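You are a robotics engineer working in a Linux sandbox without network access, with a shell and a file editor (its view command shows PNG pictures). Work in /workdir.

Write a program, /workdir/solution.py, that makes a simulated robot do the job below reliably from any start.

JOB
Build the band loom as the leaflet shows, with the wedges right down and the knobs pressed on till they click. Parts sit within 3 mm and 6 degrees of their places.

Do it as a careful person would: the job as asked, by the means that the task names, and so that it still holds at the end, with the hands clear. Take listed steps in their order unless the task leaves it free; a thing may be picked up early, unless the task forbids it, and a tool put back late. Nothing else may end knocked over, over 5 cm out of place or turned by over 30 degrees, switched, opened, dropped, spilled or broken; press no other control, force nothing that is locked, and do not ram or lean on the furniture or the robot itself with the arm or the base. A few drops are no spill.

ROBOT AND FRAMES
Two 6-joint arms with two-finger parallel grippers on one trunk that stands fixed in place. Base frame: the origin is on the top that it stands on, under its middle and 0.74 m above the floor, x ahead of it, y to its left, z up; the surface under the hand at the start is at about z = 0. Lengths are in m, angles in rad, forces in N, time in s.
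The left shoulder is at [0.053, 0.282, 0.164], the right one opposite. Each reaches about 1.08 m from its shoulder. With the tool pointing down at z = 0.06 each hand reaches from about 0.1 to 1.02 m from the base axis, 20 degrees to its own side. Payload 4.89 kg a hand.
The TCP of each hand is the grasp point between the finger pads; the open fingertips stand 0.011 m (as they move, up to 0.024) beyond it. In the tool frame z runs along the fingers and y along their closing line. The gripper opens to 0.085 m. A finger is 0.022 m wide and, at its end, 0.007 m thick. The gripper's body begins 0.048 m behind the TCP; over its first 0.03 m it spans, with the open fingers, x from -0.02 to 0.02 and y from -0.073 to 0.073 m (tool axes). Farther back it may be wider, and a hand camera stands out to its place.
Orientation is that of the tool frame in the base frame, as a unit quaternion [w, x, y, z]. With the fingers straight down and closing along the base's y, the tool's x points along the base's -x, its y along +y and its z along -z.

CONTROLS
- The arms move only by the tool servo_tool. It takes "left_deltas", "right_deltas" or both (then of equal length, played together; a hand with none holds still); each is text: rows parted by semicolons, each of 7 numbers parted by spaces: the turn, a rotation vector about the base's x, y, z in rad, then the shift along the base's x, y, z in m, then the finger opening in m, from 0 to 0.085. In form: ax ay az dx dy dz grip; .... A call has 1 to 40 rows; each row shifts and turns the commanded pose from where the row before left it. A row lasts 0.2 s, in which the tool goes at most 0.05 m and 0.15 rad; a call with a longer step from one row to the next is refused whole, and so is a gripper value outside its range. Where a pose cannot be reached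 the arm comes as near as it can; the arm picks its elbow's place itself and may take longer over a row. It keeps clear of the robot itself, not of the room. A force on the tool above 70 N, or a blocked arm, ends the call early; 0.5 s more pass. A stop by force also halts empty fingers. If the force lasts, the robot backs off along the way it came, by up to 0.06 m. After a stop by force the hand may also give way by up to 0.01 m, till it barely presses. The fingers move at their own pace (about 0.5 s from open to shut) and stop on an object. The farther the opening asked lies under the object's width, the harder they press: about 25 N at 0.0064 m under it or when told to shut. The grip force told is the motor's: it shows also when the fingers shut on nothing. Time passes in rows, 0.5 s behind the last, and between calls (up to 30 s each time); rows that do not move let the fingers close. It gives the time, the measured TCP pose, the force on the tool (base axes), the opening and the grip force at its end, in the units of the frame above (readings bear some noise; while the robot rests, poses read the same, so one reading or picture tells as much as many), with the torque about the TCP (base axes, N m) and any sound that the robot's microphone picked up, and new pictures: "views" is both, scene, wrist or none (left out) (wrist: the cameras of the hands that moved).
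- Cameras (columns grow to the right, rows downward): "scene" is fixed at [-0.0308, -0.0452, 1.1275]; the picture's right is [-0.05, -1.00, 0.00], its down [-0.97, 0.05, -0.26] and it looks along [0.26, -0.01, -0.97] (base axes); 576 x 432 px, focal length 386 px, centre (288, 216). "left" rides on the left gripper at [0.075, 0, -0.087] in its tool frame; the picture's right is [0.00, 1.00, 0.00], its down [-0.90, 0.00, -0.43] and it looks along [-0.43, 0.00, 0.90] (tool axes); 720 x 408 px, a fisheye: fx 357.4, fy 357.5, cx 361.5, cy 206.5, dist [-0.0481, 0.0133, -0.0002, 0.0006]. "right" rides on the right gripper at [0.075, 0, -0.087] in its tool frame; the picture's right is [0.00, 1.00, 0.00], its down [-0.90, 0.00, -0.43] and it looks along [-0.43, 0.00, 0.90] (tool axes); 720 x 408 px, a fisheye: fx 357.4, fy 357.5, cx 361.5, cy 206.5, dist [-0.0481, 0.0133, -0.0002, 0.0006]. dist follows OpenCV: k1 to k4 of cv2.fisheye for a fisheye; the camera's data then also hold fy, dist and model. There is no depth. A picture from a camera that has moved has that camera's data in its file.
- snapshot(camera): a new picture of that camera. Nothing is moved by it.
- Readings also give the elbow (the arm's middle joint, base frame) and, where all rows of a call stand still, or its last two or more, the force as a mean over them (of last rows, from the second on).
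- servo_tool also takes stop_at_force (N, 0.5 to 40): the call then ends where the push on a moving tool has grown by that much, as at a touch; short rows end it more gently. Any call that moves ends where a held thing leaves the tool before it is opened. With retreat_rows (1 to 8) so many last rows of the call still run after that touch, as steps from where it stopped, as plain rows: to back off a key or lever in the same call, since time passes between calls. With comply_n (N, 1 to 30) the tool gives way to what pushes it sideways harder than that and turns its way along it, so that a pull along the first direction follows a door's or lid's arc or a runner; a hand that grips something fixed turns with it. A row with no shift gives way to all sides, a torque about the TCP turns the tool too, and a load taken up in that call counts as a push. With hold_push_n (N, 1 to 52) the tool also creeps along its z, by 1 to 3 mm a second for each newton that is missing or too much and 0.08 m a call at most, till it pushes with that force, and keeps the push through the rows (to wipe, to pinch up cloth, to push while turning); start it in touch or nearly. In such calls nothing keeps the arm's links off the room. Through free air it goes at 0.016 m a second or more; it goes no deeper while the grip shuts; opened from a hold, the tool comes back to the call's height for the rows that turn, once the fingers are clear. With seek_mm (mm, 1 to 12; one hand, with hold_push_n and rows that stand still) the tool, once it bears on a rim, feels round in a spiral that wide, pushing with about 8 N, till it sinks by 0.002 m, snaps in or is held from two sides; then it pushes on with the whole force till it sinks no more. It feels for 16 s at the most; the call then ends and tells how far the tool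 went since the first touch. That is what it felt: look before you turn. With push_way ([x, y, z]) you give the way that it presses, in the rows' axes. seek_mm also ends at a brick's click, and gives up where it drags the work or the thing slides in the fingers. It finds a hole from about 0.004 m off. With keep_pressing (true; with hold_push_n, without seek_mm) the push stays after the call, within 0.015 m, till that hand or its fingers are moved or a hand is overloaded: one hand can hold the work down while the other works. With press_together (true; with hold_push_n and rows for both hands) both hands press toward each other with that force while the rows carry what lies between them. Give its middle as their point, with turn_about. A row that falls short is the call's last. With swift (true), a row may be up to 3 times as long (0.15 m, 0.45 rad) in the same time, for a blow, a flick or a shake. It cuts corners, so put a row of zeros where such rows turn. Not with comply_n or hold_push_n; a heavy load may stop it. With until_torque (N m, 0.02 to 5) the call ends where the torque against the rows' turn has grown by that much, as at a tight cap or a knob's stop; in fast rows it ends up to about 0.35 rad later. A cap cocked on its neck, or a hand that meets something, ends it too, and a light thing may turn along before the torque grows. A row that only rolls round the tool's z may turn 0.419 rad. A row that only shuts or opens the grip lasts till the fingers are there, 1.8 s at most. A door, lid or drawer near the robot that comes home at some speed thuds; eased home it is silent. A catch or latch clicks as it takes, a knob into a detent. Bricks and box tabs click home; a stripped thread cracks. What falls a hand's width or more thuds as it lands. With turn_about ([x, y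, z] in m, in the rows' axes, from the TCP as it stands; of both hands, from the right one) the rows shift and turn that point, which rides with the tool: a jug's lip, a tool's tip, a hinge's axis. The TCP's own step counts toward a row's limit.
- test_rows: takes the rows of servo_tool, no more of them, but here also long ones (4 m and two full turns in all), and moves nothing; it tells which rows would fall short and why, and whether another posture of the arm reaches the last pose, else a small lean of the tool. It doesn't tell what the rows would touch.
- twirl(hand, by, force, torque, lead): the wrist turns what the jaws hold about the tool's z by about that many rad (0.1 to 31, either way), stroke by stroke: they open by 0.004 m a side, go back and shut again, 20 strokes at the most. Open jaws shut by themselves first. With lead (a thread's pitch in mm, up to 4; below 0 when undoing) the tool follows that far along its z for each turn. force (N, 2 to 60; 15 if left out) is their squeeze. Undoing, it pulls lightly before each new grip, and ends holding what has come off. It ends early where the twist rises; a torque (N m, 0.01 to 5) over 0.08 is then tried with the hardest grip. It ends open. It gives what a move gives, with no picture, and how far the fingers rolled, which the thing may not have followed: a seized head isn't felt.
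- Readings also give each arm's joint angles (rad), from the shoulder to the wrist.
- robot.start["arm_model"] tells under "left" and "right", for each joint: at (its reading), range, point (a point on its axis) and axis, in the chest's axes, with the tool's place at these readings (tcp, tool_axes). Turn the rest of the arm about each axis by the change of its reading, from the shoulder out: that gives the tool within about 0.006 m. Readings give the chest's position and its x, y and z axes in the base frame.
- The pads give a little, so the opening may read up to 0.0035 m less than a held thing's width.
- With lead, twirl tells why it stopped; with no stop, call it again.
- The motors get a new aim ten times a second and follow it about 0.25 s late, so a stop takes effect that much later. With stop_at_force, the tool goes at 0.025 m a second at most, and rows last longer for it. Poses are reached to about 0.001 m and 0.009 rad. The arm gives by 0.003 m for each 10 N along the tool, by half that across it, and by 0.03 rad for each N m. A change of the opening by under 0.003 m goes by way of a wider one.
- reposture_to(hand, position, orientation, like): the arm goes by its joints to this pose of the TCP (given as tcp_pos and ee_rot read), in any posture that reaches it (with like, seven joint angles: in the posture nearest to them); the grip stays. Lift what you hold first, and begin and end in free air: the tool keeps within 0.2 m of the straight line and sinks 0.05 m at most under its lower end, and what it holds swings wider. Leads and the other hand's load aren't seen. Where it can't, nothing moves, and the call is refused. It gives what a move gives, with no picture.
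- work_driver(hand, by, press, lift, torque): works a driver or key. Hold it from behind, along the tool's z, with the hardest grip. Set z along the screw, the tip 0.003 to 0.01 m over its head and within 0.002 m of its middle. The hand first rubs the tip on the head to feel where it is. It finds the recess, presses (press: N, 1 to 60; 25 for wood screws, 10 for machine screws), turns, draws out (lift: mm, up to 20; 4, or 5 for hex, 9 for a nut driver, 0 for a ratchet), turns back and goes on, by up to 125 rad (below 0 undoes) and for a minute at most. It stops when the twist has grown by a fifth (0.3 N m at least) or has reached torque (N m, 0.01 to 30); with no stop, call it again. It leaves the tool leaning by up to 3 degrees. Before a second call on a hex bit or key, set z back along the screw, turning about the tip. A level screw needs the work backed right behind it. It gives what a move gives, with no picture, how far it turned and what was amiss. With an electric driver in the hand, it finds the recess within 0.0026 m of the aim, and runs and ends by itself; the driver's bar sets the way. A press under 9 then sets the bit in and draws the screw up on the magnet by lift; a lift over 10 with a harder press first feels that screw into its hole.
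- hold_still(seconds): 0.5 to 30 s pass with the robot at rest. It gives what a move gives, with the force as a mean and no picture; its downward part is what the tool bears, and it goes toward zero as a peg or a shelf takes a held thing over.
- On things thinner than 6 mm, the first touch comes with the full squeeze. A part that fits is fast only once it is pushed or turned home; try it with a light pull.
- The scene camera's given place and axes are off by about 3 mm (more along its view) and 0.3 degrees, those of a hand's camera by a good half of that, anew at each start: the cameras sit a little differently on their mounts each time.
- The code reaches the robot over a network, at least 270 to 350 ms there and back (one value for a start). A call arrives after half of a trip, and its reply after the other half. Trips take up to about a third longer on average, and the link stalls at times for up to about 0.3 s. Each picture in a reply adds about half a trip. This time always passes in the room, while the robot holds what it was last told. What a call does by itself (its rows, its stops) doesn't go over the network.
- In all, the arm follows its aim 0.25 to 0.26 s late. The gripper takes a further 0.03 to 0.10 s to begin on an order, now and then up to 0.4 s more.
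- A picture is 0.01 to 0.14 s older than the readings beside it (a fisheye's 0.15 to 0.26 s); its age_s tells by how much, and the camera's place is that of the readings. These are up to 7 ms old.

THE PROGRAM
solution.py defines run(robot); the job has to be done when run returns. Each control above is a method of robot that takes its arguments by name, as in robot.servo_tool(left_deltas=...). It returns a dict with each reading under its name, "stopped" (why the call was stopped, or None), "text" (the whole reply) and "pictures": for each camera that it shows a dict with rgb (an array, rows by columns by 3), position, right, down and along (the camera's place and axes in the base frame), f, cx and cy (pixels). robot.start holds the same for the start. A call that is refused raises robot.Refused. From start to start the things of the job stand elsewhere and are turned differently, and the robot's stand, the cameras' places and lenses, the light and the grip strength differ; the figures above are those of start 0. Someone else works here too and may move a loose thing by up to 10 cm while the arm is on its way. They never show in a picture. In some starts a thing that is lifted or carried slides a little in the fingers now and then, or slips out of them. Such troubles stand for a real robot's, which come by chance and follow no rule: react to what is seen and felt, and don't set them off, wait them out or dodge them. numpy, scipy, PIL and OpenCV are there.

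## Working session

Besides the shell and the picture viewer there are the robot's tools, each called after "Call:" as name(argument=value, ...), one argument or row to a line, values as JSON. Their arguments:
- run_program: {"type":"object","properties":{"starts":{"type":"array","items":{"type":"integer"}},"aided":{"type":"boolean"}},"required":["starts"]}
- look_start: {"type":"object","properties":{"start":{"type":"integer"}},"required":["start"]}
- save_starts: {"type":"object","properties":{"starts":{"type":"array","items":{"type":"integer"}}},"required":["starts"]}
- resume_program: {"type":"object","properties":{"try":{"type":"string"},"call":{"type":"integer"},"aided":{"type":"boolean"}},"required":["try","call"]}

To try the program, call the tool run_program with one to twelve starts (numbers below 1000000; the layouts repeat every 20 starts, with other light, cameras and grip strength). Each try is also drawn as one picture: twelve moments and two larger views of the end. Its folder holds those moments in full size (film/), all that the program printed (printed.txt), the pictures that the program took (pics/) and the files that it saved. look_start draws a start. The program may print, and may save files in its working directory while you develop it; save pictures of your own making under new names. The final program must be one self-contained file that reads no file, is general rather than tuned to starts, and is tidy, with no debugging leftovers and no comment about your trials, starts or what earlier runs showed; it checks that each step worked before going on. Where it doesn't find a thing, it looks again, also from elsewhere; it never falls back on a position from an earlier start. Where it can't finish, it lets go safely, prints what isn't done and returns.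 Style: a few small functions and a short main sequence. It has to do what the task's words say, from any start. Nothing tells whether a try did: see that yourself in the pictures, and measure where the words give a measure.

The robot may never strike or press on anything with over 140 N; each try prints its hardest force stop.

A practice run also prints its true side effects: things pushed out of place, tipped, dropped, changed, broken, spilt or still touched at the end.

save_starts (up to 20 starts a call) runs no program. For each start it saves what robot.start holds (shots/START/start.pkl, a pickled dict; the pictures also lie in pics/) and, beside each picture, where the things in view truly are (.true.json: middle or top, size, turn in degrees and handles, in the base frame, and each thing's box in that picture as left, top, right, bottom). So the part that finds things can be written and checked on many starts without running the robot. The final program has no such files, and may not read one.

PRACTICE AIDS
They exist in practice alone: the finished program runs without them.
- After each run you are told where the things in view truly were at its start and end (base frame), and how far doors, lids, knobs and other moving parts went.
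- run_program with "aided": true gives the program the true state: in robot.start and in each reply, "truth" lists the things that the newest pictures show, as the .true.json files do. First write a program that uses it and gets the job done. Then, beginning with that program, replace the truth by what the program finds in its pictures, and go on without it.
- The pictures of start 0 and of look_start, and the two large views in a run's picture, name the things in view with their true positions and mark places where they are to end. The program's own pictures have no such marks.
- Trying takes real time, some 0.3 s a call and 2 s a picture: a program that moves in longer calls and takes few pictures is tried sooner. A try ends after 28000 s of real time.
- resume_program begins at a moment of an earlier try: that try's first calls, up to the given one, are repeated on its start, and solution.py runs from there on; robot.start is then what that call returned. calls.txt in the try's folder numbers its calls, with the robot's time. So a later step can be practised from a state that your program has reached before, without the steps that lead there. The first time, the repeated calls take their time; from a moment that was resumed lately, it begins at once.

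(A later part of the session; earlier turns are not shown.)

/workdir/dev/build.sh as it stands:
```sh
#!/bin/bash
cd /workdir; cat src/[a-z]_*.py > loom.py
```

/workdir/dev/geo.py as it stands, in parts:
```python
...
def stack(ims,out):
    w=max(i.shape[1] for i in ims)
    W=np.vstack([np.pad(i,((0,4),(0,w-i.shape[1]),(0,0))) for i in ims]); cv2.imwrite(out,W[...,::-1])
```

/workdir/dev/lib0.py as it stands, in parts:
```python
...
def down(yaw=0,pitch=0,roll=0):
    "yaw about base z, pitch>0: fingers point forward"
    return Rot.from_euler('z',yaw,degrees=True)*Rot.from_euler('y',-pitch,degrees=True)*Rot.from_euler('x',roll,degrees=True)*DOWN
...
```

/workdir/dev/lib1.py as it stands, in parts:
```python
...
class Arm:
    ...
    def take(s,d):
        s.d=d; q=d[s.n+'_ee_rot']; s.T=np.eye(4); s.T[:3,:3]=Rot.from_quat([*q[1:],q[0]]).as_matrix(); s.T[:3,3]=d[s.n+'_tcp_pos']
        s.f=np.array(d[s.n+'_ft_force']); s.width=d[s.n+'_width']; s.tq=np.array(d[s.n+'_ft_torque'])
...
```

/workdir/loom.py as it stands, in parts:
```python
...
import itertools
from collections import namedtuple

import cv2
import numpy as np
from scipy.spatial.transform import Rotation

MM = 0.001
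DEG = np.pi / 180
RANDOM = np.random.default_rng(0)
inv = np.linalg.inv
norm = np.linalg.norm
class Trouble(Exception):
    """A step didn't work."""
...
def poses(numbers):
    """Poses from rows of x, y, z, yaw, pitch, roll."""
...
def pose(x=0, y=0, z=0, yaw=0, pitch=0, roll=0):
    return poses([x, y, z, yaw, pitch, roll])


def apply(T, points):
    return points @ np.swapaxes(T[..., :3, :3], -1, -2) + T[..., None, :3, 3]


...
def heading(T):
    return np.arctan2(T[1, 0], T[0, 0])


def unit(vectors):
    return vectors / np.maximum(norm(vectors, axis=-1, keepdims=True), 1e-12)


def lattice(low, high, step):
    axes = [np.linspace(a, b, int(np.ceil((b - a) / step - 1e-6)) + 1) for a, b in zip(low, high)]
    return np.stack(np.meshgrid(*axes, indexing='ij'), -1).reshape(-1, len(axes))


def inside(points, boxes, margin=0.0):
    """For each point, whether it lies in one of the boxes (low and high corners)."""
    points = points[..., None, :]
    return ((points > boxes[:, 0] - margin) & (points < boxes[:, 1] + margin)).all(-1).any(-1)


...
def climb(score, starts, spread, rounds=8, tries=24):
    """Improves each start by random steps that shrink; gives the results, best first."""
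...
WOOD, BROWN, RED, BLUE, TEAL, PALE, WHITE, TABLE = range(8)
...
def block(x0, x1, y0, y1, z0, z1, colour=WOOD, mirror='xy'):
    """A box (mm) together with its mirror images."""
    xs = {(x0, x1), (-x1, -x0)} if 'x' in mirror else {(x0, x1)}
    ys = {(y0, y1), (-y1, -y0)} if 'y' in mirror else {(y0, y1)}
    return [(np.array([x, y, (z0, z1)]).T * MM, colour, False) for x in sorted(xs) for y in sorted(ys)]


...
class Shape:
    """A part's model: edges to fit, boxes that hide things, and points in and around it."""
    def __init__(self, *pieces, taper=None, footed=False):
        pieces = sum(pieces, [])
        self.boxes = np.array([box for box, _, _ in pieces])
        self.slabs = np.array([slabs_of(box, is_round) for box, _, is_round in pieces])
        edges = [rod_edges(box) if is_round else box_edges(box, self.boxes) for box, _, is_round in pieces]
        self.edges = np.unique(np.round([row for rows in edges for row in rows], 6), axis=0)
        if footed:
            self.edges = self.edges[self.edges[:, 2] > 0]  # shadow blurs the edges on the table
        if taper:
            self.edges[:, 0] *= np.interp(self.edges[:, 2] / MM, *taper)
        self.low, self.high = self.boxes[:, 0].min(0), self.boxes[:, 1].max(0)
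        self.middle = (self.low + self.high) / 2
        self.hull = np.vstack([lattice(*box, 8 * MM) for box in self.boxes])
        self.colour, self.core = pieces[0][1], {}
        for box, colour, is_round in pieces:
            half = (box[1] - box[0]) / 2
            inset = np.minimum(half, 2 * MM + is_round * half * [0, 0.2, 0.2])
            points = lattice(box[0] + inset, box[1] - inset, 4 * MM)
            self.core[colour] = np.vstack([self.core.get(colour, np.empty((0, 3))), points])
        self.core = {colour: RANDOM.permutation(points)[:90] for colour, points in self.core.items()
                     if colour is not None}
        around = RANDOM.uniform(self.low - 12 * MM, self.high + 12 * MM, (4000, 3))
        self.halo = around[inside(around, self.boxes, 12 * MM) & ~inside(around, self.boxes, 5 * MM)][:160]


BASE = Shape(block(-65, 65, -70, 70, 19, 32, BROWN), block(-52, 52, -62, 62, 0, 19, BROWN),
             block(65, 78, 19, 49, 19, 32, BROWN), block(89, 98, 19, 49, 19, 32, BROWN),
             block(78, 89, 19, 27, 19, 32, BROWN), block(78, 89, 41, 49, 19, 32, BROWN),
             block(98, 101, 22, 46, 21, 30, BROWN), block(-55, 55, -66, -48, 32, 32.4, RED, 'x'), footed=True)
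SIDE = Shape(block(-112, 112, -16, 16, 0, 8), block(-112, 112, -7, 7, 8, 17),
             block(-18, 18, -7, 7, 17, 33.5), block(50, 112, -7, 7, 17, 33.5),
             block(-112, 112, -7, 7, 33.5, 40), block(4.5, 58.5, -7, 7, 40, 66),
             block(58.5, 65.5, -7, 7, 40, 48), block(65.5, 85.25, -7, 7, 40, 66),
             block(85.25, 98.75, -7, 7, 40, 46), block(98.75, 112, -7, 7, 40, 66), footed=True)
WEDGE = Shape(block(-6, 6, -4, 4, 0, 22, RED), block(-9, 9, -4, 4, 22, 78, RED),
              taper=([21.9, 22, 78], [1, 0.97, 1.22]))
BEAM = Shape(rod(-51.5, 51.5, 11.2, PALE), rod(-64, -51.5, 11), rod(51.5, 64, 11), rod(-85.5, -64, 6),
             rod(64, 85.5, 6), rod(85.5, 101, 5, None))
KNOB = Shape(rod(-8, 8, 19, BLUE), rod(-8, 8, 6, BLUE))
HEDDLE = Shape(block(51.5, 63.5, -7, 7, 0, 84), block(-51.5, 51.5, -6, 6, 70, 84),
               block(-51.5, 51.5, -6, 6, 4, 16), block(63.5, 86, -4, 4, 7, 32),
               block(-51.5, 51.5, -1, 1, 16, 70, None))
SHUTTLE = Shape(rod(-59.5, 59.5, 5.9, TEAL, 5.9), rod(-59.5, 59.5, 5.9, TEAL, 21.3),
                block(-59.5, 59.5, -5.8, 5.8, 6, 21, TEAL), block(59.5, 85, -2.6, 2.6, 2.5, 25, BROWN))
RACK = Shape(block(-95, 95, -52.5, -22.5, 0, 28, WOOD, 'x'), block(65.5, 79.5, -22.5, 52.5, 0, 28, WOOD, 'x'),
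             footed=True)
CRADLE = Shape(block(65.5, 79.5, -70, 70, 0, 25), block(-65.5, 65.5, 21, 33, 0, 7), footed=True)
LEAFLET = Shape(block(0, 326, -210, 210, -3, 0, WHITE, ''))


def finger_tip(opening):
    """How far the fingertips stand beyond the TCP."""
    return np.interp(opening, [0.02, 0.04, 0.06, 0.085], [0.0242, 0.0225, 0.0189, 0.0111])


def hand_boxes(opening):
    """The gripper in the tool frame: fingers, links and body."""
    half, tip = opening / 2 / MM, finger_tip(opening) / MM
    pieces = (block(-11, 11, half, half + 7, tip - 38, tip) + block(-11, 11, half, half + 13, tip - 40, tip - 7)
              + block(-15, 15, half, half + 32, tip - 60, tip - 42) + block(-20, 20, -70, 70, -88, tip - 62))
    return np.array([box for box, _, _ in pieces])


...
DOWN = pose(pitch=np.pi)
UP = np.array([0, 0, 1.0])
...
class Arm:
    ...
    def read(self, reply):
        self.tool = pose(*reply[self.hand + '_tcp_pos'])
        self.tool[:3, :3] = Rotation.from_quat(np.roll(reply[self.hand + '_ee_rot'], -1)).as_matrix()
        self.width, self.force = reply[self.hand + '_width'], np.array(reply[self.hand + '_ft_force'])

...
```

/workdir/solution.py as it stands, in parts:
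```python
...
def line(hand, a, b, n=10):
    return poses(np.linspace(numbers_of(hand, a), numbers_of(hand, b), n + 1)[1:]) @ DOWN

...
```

```bash
cd /workdir
cat > src/f_reach.py <<'E'
# ---------------------------------------------------------------- where a hand can go

HANDS = {'left': 1, 'right': -1}
CELL, CORNER, CELLS = 2 * MM, np.array([-0.2, -1.1]), (550, 1000)  # the grid of height maps
MARGINS = np.array([0, 4, 8, 16]) * MM
HAND_BALLS = np.array([[0, 0, -160], [60, 0, -100], [0, 40, -60], [0, -40, -60], [0, 20, 0], [0, -20, 0]]) * MM
BALL = np.array([[0, 0, -50], [40, 0, -30], [-40, 0, -30], [0, 40, -30], [0, -40, -30]]) * MM


def parked(hand):
    return pose(0.42, 0.42 * HANDS[hand], 0.35) @ DOWN


def links_of(hand, tools):
    """For tool poses: points along the arm (3 foot, 5 upper arm, 5 forearm, 2 wrist, 6 hand), the yaw that
    the tool has within the wrist's range, and the joints' slack (below 0 out of reach, from 1 on at ease)."""
    wrist = tools[:, :3, 3] - 0.242 * tools[:, :3, 2]
    foot = np.array([0.06, 0.42 * HANDS[hand], 0.164]) + 0 * wrist
    x, y, _ = (wrist - foot).T
    turn = np.arctan2(y, x) + HANDS[hand] * np.arcsin(0.134 / np.maximum(np.hypot(x, y), 0.134))
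    ahead = np.c_[np.cos(turn), np.sin(turn), 0 * turn]
    inward = HANDS[hand] * np.cross(ahead, UP)
    axis = unit(np.cross(tools[:, :3, 2], np.cross(UP, ahead)))
    hinge = wrist - 0.1 * axis - 0.134 * inward
    span = norm(hinge - foot, axis=1)
    rise = np.arctan2((hinge - foot) @ UP, ((hinge - foot) * ahead).sum(1))
    rise += np.arccos(np.clip((0.425 ** 2 + span ** 2 - 0.392 ** 2) / (2 * 0.425 * span), -1, 1))
    elbow = foot + 0.425 * (np.cos(rise)[:, None] * ahead + np.sin(rise)[:, None] * UP)
    roll = np.arccos(np.clip(-(tools[:, :3, 0] * axis).sum(1), -1, 1))
    slack = np.min([np.hypot(x, y) - 0.16, span - 0.18, 0.79 - span, (2.95 - roll) / 5], 0) / 0.08
    points = [*np.linspace(foot - 0.14 * UP, foot, 3), *np.linspace(foot, elbow, 5) + 0.138 * inward,
              *np.linspace(elbow, hinge, 5), wrist - 0.1 * axis, wrist, *apply(tools, HAND_BALLS).swapaxes(0, 1)]
    return np.stack(points, 1), turn + wrapped(np.arctan2(-tools[:, 1, 0], -tools[:, 0, 0]) - turn), slack


def gap(points, others):
    """The least distance between two sets of points, for each row of them."""
    squares = (points ** 2).sum(-1)[..., None] - 2 * points @ others.swapaxes(-1, -2)
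    return np.sqrt(np.abs(squares + (others ** 2).sum(-1)[..., None, :]).min((-1, -2)))


def ease(hand, tools, terrain):
    """The slack of the joints and of the arm's distance to itself, the parked arm, the pole and the terrain."""
    points, _, slack = links_of(hand, tools)
    other, = set(HANDS) - {hand}
    distances = [gap(points[:, 14:], points[:, :7]) - 0.125,
                 gap(points[:, 6:], links_of(other, parked(other)[None])[0]) - 0.14,
                 norm(points[..., :2], axis=-1).min(1) - 0.08,
                 -terrain.lifts(points[:, 11:15, None] + BALL)[..., -1].max(1)]
    return np.minimum(slack, np.min(distances, 0) / 0.05)


def cells_of(points):
    return np.clip(((points[..., :2] - CORNER) / CELL).astype(np.int32), 0, np.int32(CELLS) - 1)


def heights_of(solids):
    heights = np.zeros(CELLS, np.float32)
    corners = [apply(T, lattice(*box, 1)) for shape, T in solids for box in shape.boxes]
    for points in sorted(corners, key=lambda points: points[:, 2].max()):
        cv2.fillConvexPoly(heights, cv2.convexHull(cells_of(points)[:, ::-1].copy()), points[:, 2].max())
    return heights


def grown(heights, margin):
    size = 2 * round(margin / CELL) + 1
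    return cv2.dilate(heights, cv2.getStructuringElement(cv2.MORPH_ELLIPSE, (size, size)))


class Terrain:
    """Height maps of the ground and the solids on it, grown by each of the margins."""

    def __init__(self, ground, solids):
        heights = np.maximum(ground, heights_of(solids))
        layers = np.dstack([grown(heights, margin) for margin in MARGINS]).reshape(-1, len(MARGINS))
        self.layers = layers + (layers > 0) * MARGINS.astype(np.float32)

    def lifts(self, points):
        """For each set of points, how far it must rise to clear the terrain by each margin."""
        cells = cells_of(points)
        return (self.layers.take(cells[..., 0] * CELLS[1] + cells[..., 1], 0) - points[..., 2:]).max(-2)


def strain(hand, tools, opening, terrain):
    """What it costs to have the hand at each pose: lean, reach and nearness to things; inf where it can't."""
    costs = np.full(len(tools), np.inf)
    lean, tilt = np.arccos(np.clip(-tools[:, 2, 2], -1, 1)), np.abs(tools[:, 2, 1])
    some = np.flatnonzero((lean < 62 * DEG) & (tilt < 0.6))
    slack = ease(hand, tools[some], terrain)
    some, slack = some[slack > 0], slack[slack > 0]
    near = terrain.lifts(apply(tools[some], hand_hull(opening))) > 0
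    across = np.maximum(-HANDS[hand] * tools[some, 1, 3], 0)
    total = 2 * lean[some] + 5 * tilt[some] + 2 * np.maximum(1 - slack, 0) + 3 * across + near @ [0, 3, 1, 0.5]
    costs[some] = np.where(near[:, 0], np.inf, total)
    return costs


def route(hand, start, goal, hull, terrain, keep_low):
    """Tool poses from the start to the goal: up, along a bent line just over the terrain, and down.
    With keep_low it goes round things rather than over them."""
    ends = np.array([start, goal])
    first, last = np.c_[ends[:, :3, 3], links_of(hand, ends)[1],
                        Rotation.from_matrix((ends @ DOWN)[:, :3, :3]).as_euler('ZYX')[:, 1:]]

    def paths(bends, count):
        share = np.linspace(0, 1, count)[:, None]
        numbers = first + share * (last - first) + np.zeros((len(bends), 1, 1))
        numbers[..., :4] += np.sin(np.pi * share * [1, 2]) @ bends.reshape(-1, 2, 4)
        tools = poses(numbers) @ DOWN
        points = apply(tools, hull)
        lift = np.maximum(terrain.lifts(points)[..., -2 if keep_low else -1], 8 * MM - points[..., 2].min(-1))
        height = tools[..., 2, 3] + maximum_filter1d(np.maximum(lift, 0), 3)
        tools[..., 2, 3] = np.minimum(np.maximum.accumulate(height, 1),
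                                      np.maximum.accumulate(height[:, ::-1], 1)[:, ::-1])
        slack = ease(hand, tools.reshape(-1, 4, 4), terrain).reshape(height.shape)
        return tools, slack, norm(np.diff(numbers, axis=1) * [1, 1, 1, 0.1, 0, 0], axis=-1).sum(1)

    def score(bends):
        tools, slack, length = paths(bends, 24)
        return 20 * np.minimum(slack - 0.15, 0).mean(1) - length - (30 if keep_low else 1) * tools[..., 2, 3].mean(1)

    bend = np.zeros((1, 8))
    if keep_low or paths(bend, 40)[1].min() < 0:
        spread = np.array([0.05, 0.05, 0.01, 0.3, 0.02, 0.02, 0, 0.2])
        starts = RANDOM.normal(size=(120, 8)) * spread * np.linspace(0, 2, 120)[:, None]
        bend = climb(score, starts[np.argsort(-score(starts))[:3]], spread / 2, rounds=6, tries=16)[:1]
    tools, slack, _ = paths(bend, int(paths(bend, 24)[2][0] / 0.008) + 4)
    if slack.min() < -0.3:
        raise Trouble(f'no way was found for the {hand} arm')
    return [*tools[0], goal]


E
cat > src/g_plan.py <<'E'
# ---------------------------------------------------------------- how the parts are held and where they belong

Grasp = namedtuple('Grasp', 'tool width opening')
Plan = namedtuple('Plan', 'cost hand grasp source_turn target_turn')


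def grasps(tips, width, opening, leans=(0, 20, -20), yaw=0):
    """Grasps in a part's frame, with the fingertips at tips (mm), leaning (degrees) about their closing line."""
    return [Grasp(pose(*np.multiply(tips, MM), yaw * DEG, lean * DEG) @ flip @ DOWN @ pose(z=-finger_tip(width * MM)),
                  width * MM, opening * MM) for lean in leans for flip in HALF_TURNS]


HALF_TURNS = np.array([pose(), pose(yaw=np.pi)])
GRASPS = {
    BASE: [grasp for x in (-88, 88) for y in (-34, 34) for grasp in grasps((x, y, 16), 30, 46, [0])],
    SIDE: grasps((0, 0, 40), 14, 36),
    WEDGE: grasps((0, 0, 61), 8, 28, (0, 20, -20, 45, -45)) + grasps((0, -4.5, 56), 20, 34, [45], 90),
    BEAM: grasps((0, 0, -8), 22, 36),
    KNOB: grasps((0, 0, -5), 39, 51, [0]) + grasps((-1.3, 0, -7.8), 39, 51, [-45]) + grasps((5, 0, 0), 39, 53, [-90]),
    HEDDLE: grasps((0, 0, 67), 12, 32),
    SHUTTLE: grasps((0, 0, 13), 11, 24)}
PINCHES = {y: grasps((84.5, y * 67.5, 44), 30, 58, [0], 90) for y in (-1, 1)}  # of a knob against its side
TURNS = {BASE: HALF_TURNS[:1], BEAM: HALF_TURNS[:1],  # the turns that leave a shape the same
         KNOB: np.array([flip @ pose(roll=roll * DEG) for flip in HALF_TURNS for roll in range(0, 360, 20)])}


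def turns_of(shape):
    return TURNS.get(shape, HALF_TURNS)


class Place:
    """Where a part belongs in the base's frame (mm, degrees), and how far out and up from there it begins
    to go in (entry) and is looked at before (hover)."""

    def __init__(self, shape, x, y, z, yaw, entry, hover):
        self.shape, self.home = shape, pose(x * MM, y * MM, z * MM, yaw * DEG)
        self.entry, self.hover = (pose(np.sign(x) * out * MM, 0, up * MM) @ self.home for out, up in (entry, hover))
        self.way = unit(self.home[:3, 3] - self.entry[:3, 3])


STEPS = [[Place(SIDE, x, 0, 0, 90, (42, 0), (56, 8)) for x in (-72, 72)],
         [Place(WEDGE, x, y, 10, 90, (0, 25), (6, 34)) for x in (-84, 84) for y in (-34, 34)],
         [Place(BEAM, 0, y, 52, 0, (0, 26), (0, 35)) for y in (-92, 92)],
         [Place(KNOB, 92.7, y, 52, 0, (20, 0), (30, 0)) for y in (-92, 92)],
         [Place(HEDDLE, 0, 0, 33, 0, (0, 35), (0, 44))],
         [Place(SHUTTLE, 0, -62, 45.5, 0, (0, 21), (0, 30))]]
SITE = Shape(block(-144, 144, -114, 114, 0, 66))  # the room that the building takes


def grasp_costs(choices, turns, places, terrain):
    """The strain by place, hand, grasp and turn."""
    turned = (places[:, None] @ turns).reshape(-1, 4, 4)
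    costs = [[strain(hand, turned @ grasp.tool, grasp.opening, terrain) for grasp in choices] for hand in HANDS]
    return np.reshape(costs, (2, len(choices), len(places), len(turns))).transpose(2, 0, 1, 3)


def costs_at(shape, places, terrain):
    """The strain by place, hand and grasp, with the shape turned as suits best."""
    return grasp_costs(GRASPS[shape], turns_of(shape), places, terrain).min(-1)


def plan_move(shape, source, targets, terrain):
    """The best hand and grasp to take the shape from the source through the targets."""
    turns = turns_of(shape)
    costs = grasp_costs(GRASPS[shape], turns, np.array([source, *targets]), terrain)
    plans = []
    for (h, hand), (g, grasp) in itertools.product(enumerate(HANDS), enumerate(GRASPS[shape])):
        first, last = (links_of(hand, T @ turns @ grasp.tool)[1] for T in (source, targets[-1]))
        total = costs[0, h, g][:, None] + costs[1:, h, g].max(0) + 0.5 * np.abs(first[:, None] - last)
        a, b = np.unravel_index(total.argmin(), total.shape)
        plans.append(Plan(total[a, b], hand, grasp, turns[a], turns[b]))
    return min(plans, key=lambda plan: plan.cost)


def overlaps(shape, T, other, places, margin=8 * MM):
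    """For each of the other's places, whether the shape at T stands within the margin of it."""
    points = apply(inv(places) @ T, shape.outline)
    points[..., 2] = other.middle[2]
    return inside(points, np.array([[other.low, other.high]]), margin).any(-1)


def free_spot(shape, source, goals, terrain):
    """A place on the table to which the shape can be taken, and from there to one of the goals."""
    numbers = RANDOM.uniform([0.1, -0.8, 0, -np.pi, 0, 0], [0.52, 0.6, 0, np.pi, 0, 0], (20000, 6))
    numbers[:, [2, 4, 5]] = RANDOM.choice(STANDS[shape], len(numbers))
    spots = poses(numbers)
    near = terrain.lifts(apply(spots, shape.outline) * [1, 1, 0]) > 0
    costs = 8 * norm(spots[:, :2, 3] - source[:2, 3], axis=1) + near @ [100, 100, 5, 2]
    some = np.argsort(costs + RANDOM.uniform(0, 3, len(costs)))[:300]
    first, *onward = costs_at(shape, np.array([source, *goals]), terrain)
    there = costs_at(shape, spots[some], terrain)
    costs = (costs[some] + (first + there).min((1, 2)) + np.minimum((there + np.min(onward, 0)).min((1, 2)), 20)
             + np.minimum(there, 10).mean((1, 2)))
    if costs.min() > 100:
        raise Trouble(f'there is no way to move the {NAMES[shape]}')
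    return spots[some[costs.argmin()]]


def drag_path(start, sites, count=8):
    """The base's poses on the straight way to each of the sites."""
    ends = np.array([[*T[:3, 3], heading(start) + wrapped(heading(T) - heading(start)), 0, 0] for T in [start, *sites]])
    return poses(np.linspace(ends[0], ends[1:], count, axis=1))


def choose_site(base, loose, sources, terrain):
    """Where the base is best built on: near where it is, with room and reach for every step and few of
    the loose things in the way. The terrain holds neither them nor the base."""
    shifts = lattice([-0.06, -0.165, -90 * DEG], [0.165, 0.165, 90 * DEG], 1) * 0
    shifts = np.array(list(itertools.product(np.arange(-6, 13) * 0.012, np.arange(-14, 15) * 0.012,
                                             np.arange(-9, 10) * 10 * DEG)))
    sites = poses(np.insert(shifts + [*base[:2, 3], heading(base)], [2, 3, 3], 0, axis=1))
    costs = 1.5 * shifts.any(1) + 15 * norm(shifts * [1, 1, 0.1], axis=1)
    costs += (terrain.lifts(apply(sites, SITE.outline) * [1, 1, 0]) > 0) @ [100, 20, 2, 1]
    some = np.argsort(costs)[:1500]
    sites, costs = sites[some], costs[some]
    swept = drag_path(base, sites)[:, 1:]
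    costs += 100 * (terrain.lifts(apply(swept, BASE.outline) * [1, 1, 0])[..., 1] > 0).any(1)
    for shape, T in loose:
        in_way = overlaps(shape, T, BASE, swept).any(1) & shifts[some].any(1)
        costs += np.maximum(in_way * (4 if shape is SIDE else 2), overlaps(shape, T, SITE, sites))
    some = np.argsort(costs + RANDOM.uniform(0, 5, len(costs)) * (costs > costs.min()))[:160]
    sites, costs = sites[some], costs[some]
    for step in STEPS:
        shape = step[0].shape
        first = np.minimum(costs_at(shape, np.array([T for kind, T in sources if kind is shape]), terrain), 8).min(0)
        for place in step:
            there = np.maximum(costs_at(shape, sites @ place.home, terrain), costs_at(shape, sites @ place.hover, terrain))
            costs += 0.5 * np.minimum((there + (shape is not KNOB) * first).min((1, 2)), 60)
    for pinches in PINCHES.values():
        costs += 0.5 * np.minimum(grasp_costs(pinches, TURNS[BASE], sites, terrain).min((1, 2, 3)), 60)
    return sites[costs.argmin()]


E
python3 - <<'E'
import re
p='/workdir/src/g_plan.py'; s=open(p).read()
s=s.replace("    shifts = lattice([-0.06, -0.165, -90 * DEG], [0.165, 0.165, 90 * DEG], 1) * 0\n","")
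open(p,'w').write(s)
p='/workdir/src/a_geometry.py'; s=open(p).read()
s=s.replace("from scipy.spatial.transform","from scipy.ndimage import maximum_filter1d\nfrom scipy.spatial.transform")
s=s.replace("from collections import namedtuple\n","from collections import namedtuple\nfrom functools import lru_cache\n")
s=s.replace("def apply(T, points):","UP, DOWN = np.array([0, 0, 1.0]), pose(pitch=np.pi)\n\n\ndef apply(T, points):")
s=s.replace("def unit(vectors):","def wrapped(angle):\n    return (angle + np.pi) % (2 * np.pi) - np.pi\n\n\ndef unit(vectors):")
open(p,'w').write(s)
p='/workdir/src/b_shapes.py'; s=open(p).read()
s=s.replace("""        self.hull = np.vstack([lattice(*box, 8 * MM) for box in self.boxes])
""","""        self.outline = lattice(self.low, self.high, [16 * MM, 16 * MM, 1][0]) if False else None
""")
s=s.replace("""        self.outline = lattice(self.low, self.high, [16 * MM, 16 * MM, 1][0]) if False else None
""","""        self.outline = lattice(self.low, self.high, 16 * MM)
        self.outline = self.outline[np.isclose(self.outline[:, 2, None], [self.low[2], self.high[2]]).any(1)]
""")
s=s.replace("LEAFLET = Shape(block(0, 326, -210, 210, -3, 0, WHITE, ''))\n",'''NAMES = {BASE: 'base', SIDE: 'side', WEDGE: 'wedge', BEAM: 'beam', KNOB: 'knob', HEDDLE: 'heddle',
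         SHUTTLE: 'shuttle', RACK: 'wedge rack', CRADLE: 'beam cradle'}

# Ways to lie, as z, pitch and roll: those in which a part may be put on the table, and further ones.
UPRIGHT = (0, 0, 0)
STANDS = {BASE: [UPRIGHT], SIDE: [UPRIGHT], WEDGE: [(4 * MM, 0, np.pi / 2)], BEAM: [(11 * MM, 0, 0)],
          KNOB: [(8 * MM, np.pi / 2, 0), (19 * MM, 0, 0)], HEDDLE: [UPRIGHT], SHUTTLE: [UPRIGHT],
          RACK: [UPRIGHT], CRADLE: [UPRIGHT]}
RESTS = {SIDE: [(16 * MM, 0, 98 * DEG)], WEDGE: [(6 * MM, 0, 0)], BEAM: [(20.5 * MM, 0, 0)],
         HEDDLE: [(8 * MM, 0, 0), (7 * MM, 0, np.pi / 2)], SHUTTLE: [(9.5 * MM, 0, 0), (6 * MM, 0, np.pi / 2)]}
''')
s=s.rstrip('\n')+'''


@lru_cache
def hand_hull(opening):
    """Points on the whole hand with its camera."""
    rear = block(60, 99, -25, 25, -118, -86, mirror='') + block(-55, 40, -20, 20, -124, -86, mirror='')
    boxes = [box for box, _, _ in rear + block(-38, 38, -38, 38, -170, -100)]
    return np.vstack([lattice(*box, 13 * MM if box[1, 2] > -0.02 else 25 * MM) for box in hand_boxes(opening)]
                     + [lattice(*box, 40 * MM) for box in boxes])


'''
open(p,'w').write(s)
E
bash dev/build.sh; python3 -c "
from loom import *
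for s,n in NAMES.items(): print(n,len(s.outline))
print(len(SITE.outline),len(hand_hull(0.03)))"
```

```text
base 280
side 90
wedge 12
beam 78
knob 16
heddle 48
shuttle 48
wedge rack 208
beam cradle 220
608 310
```

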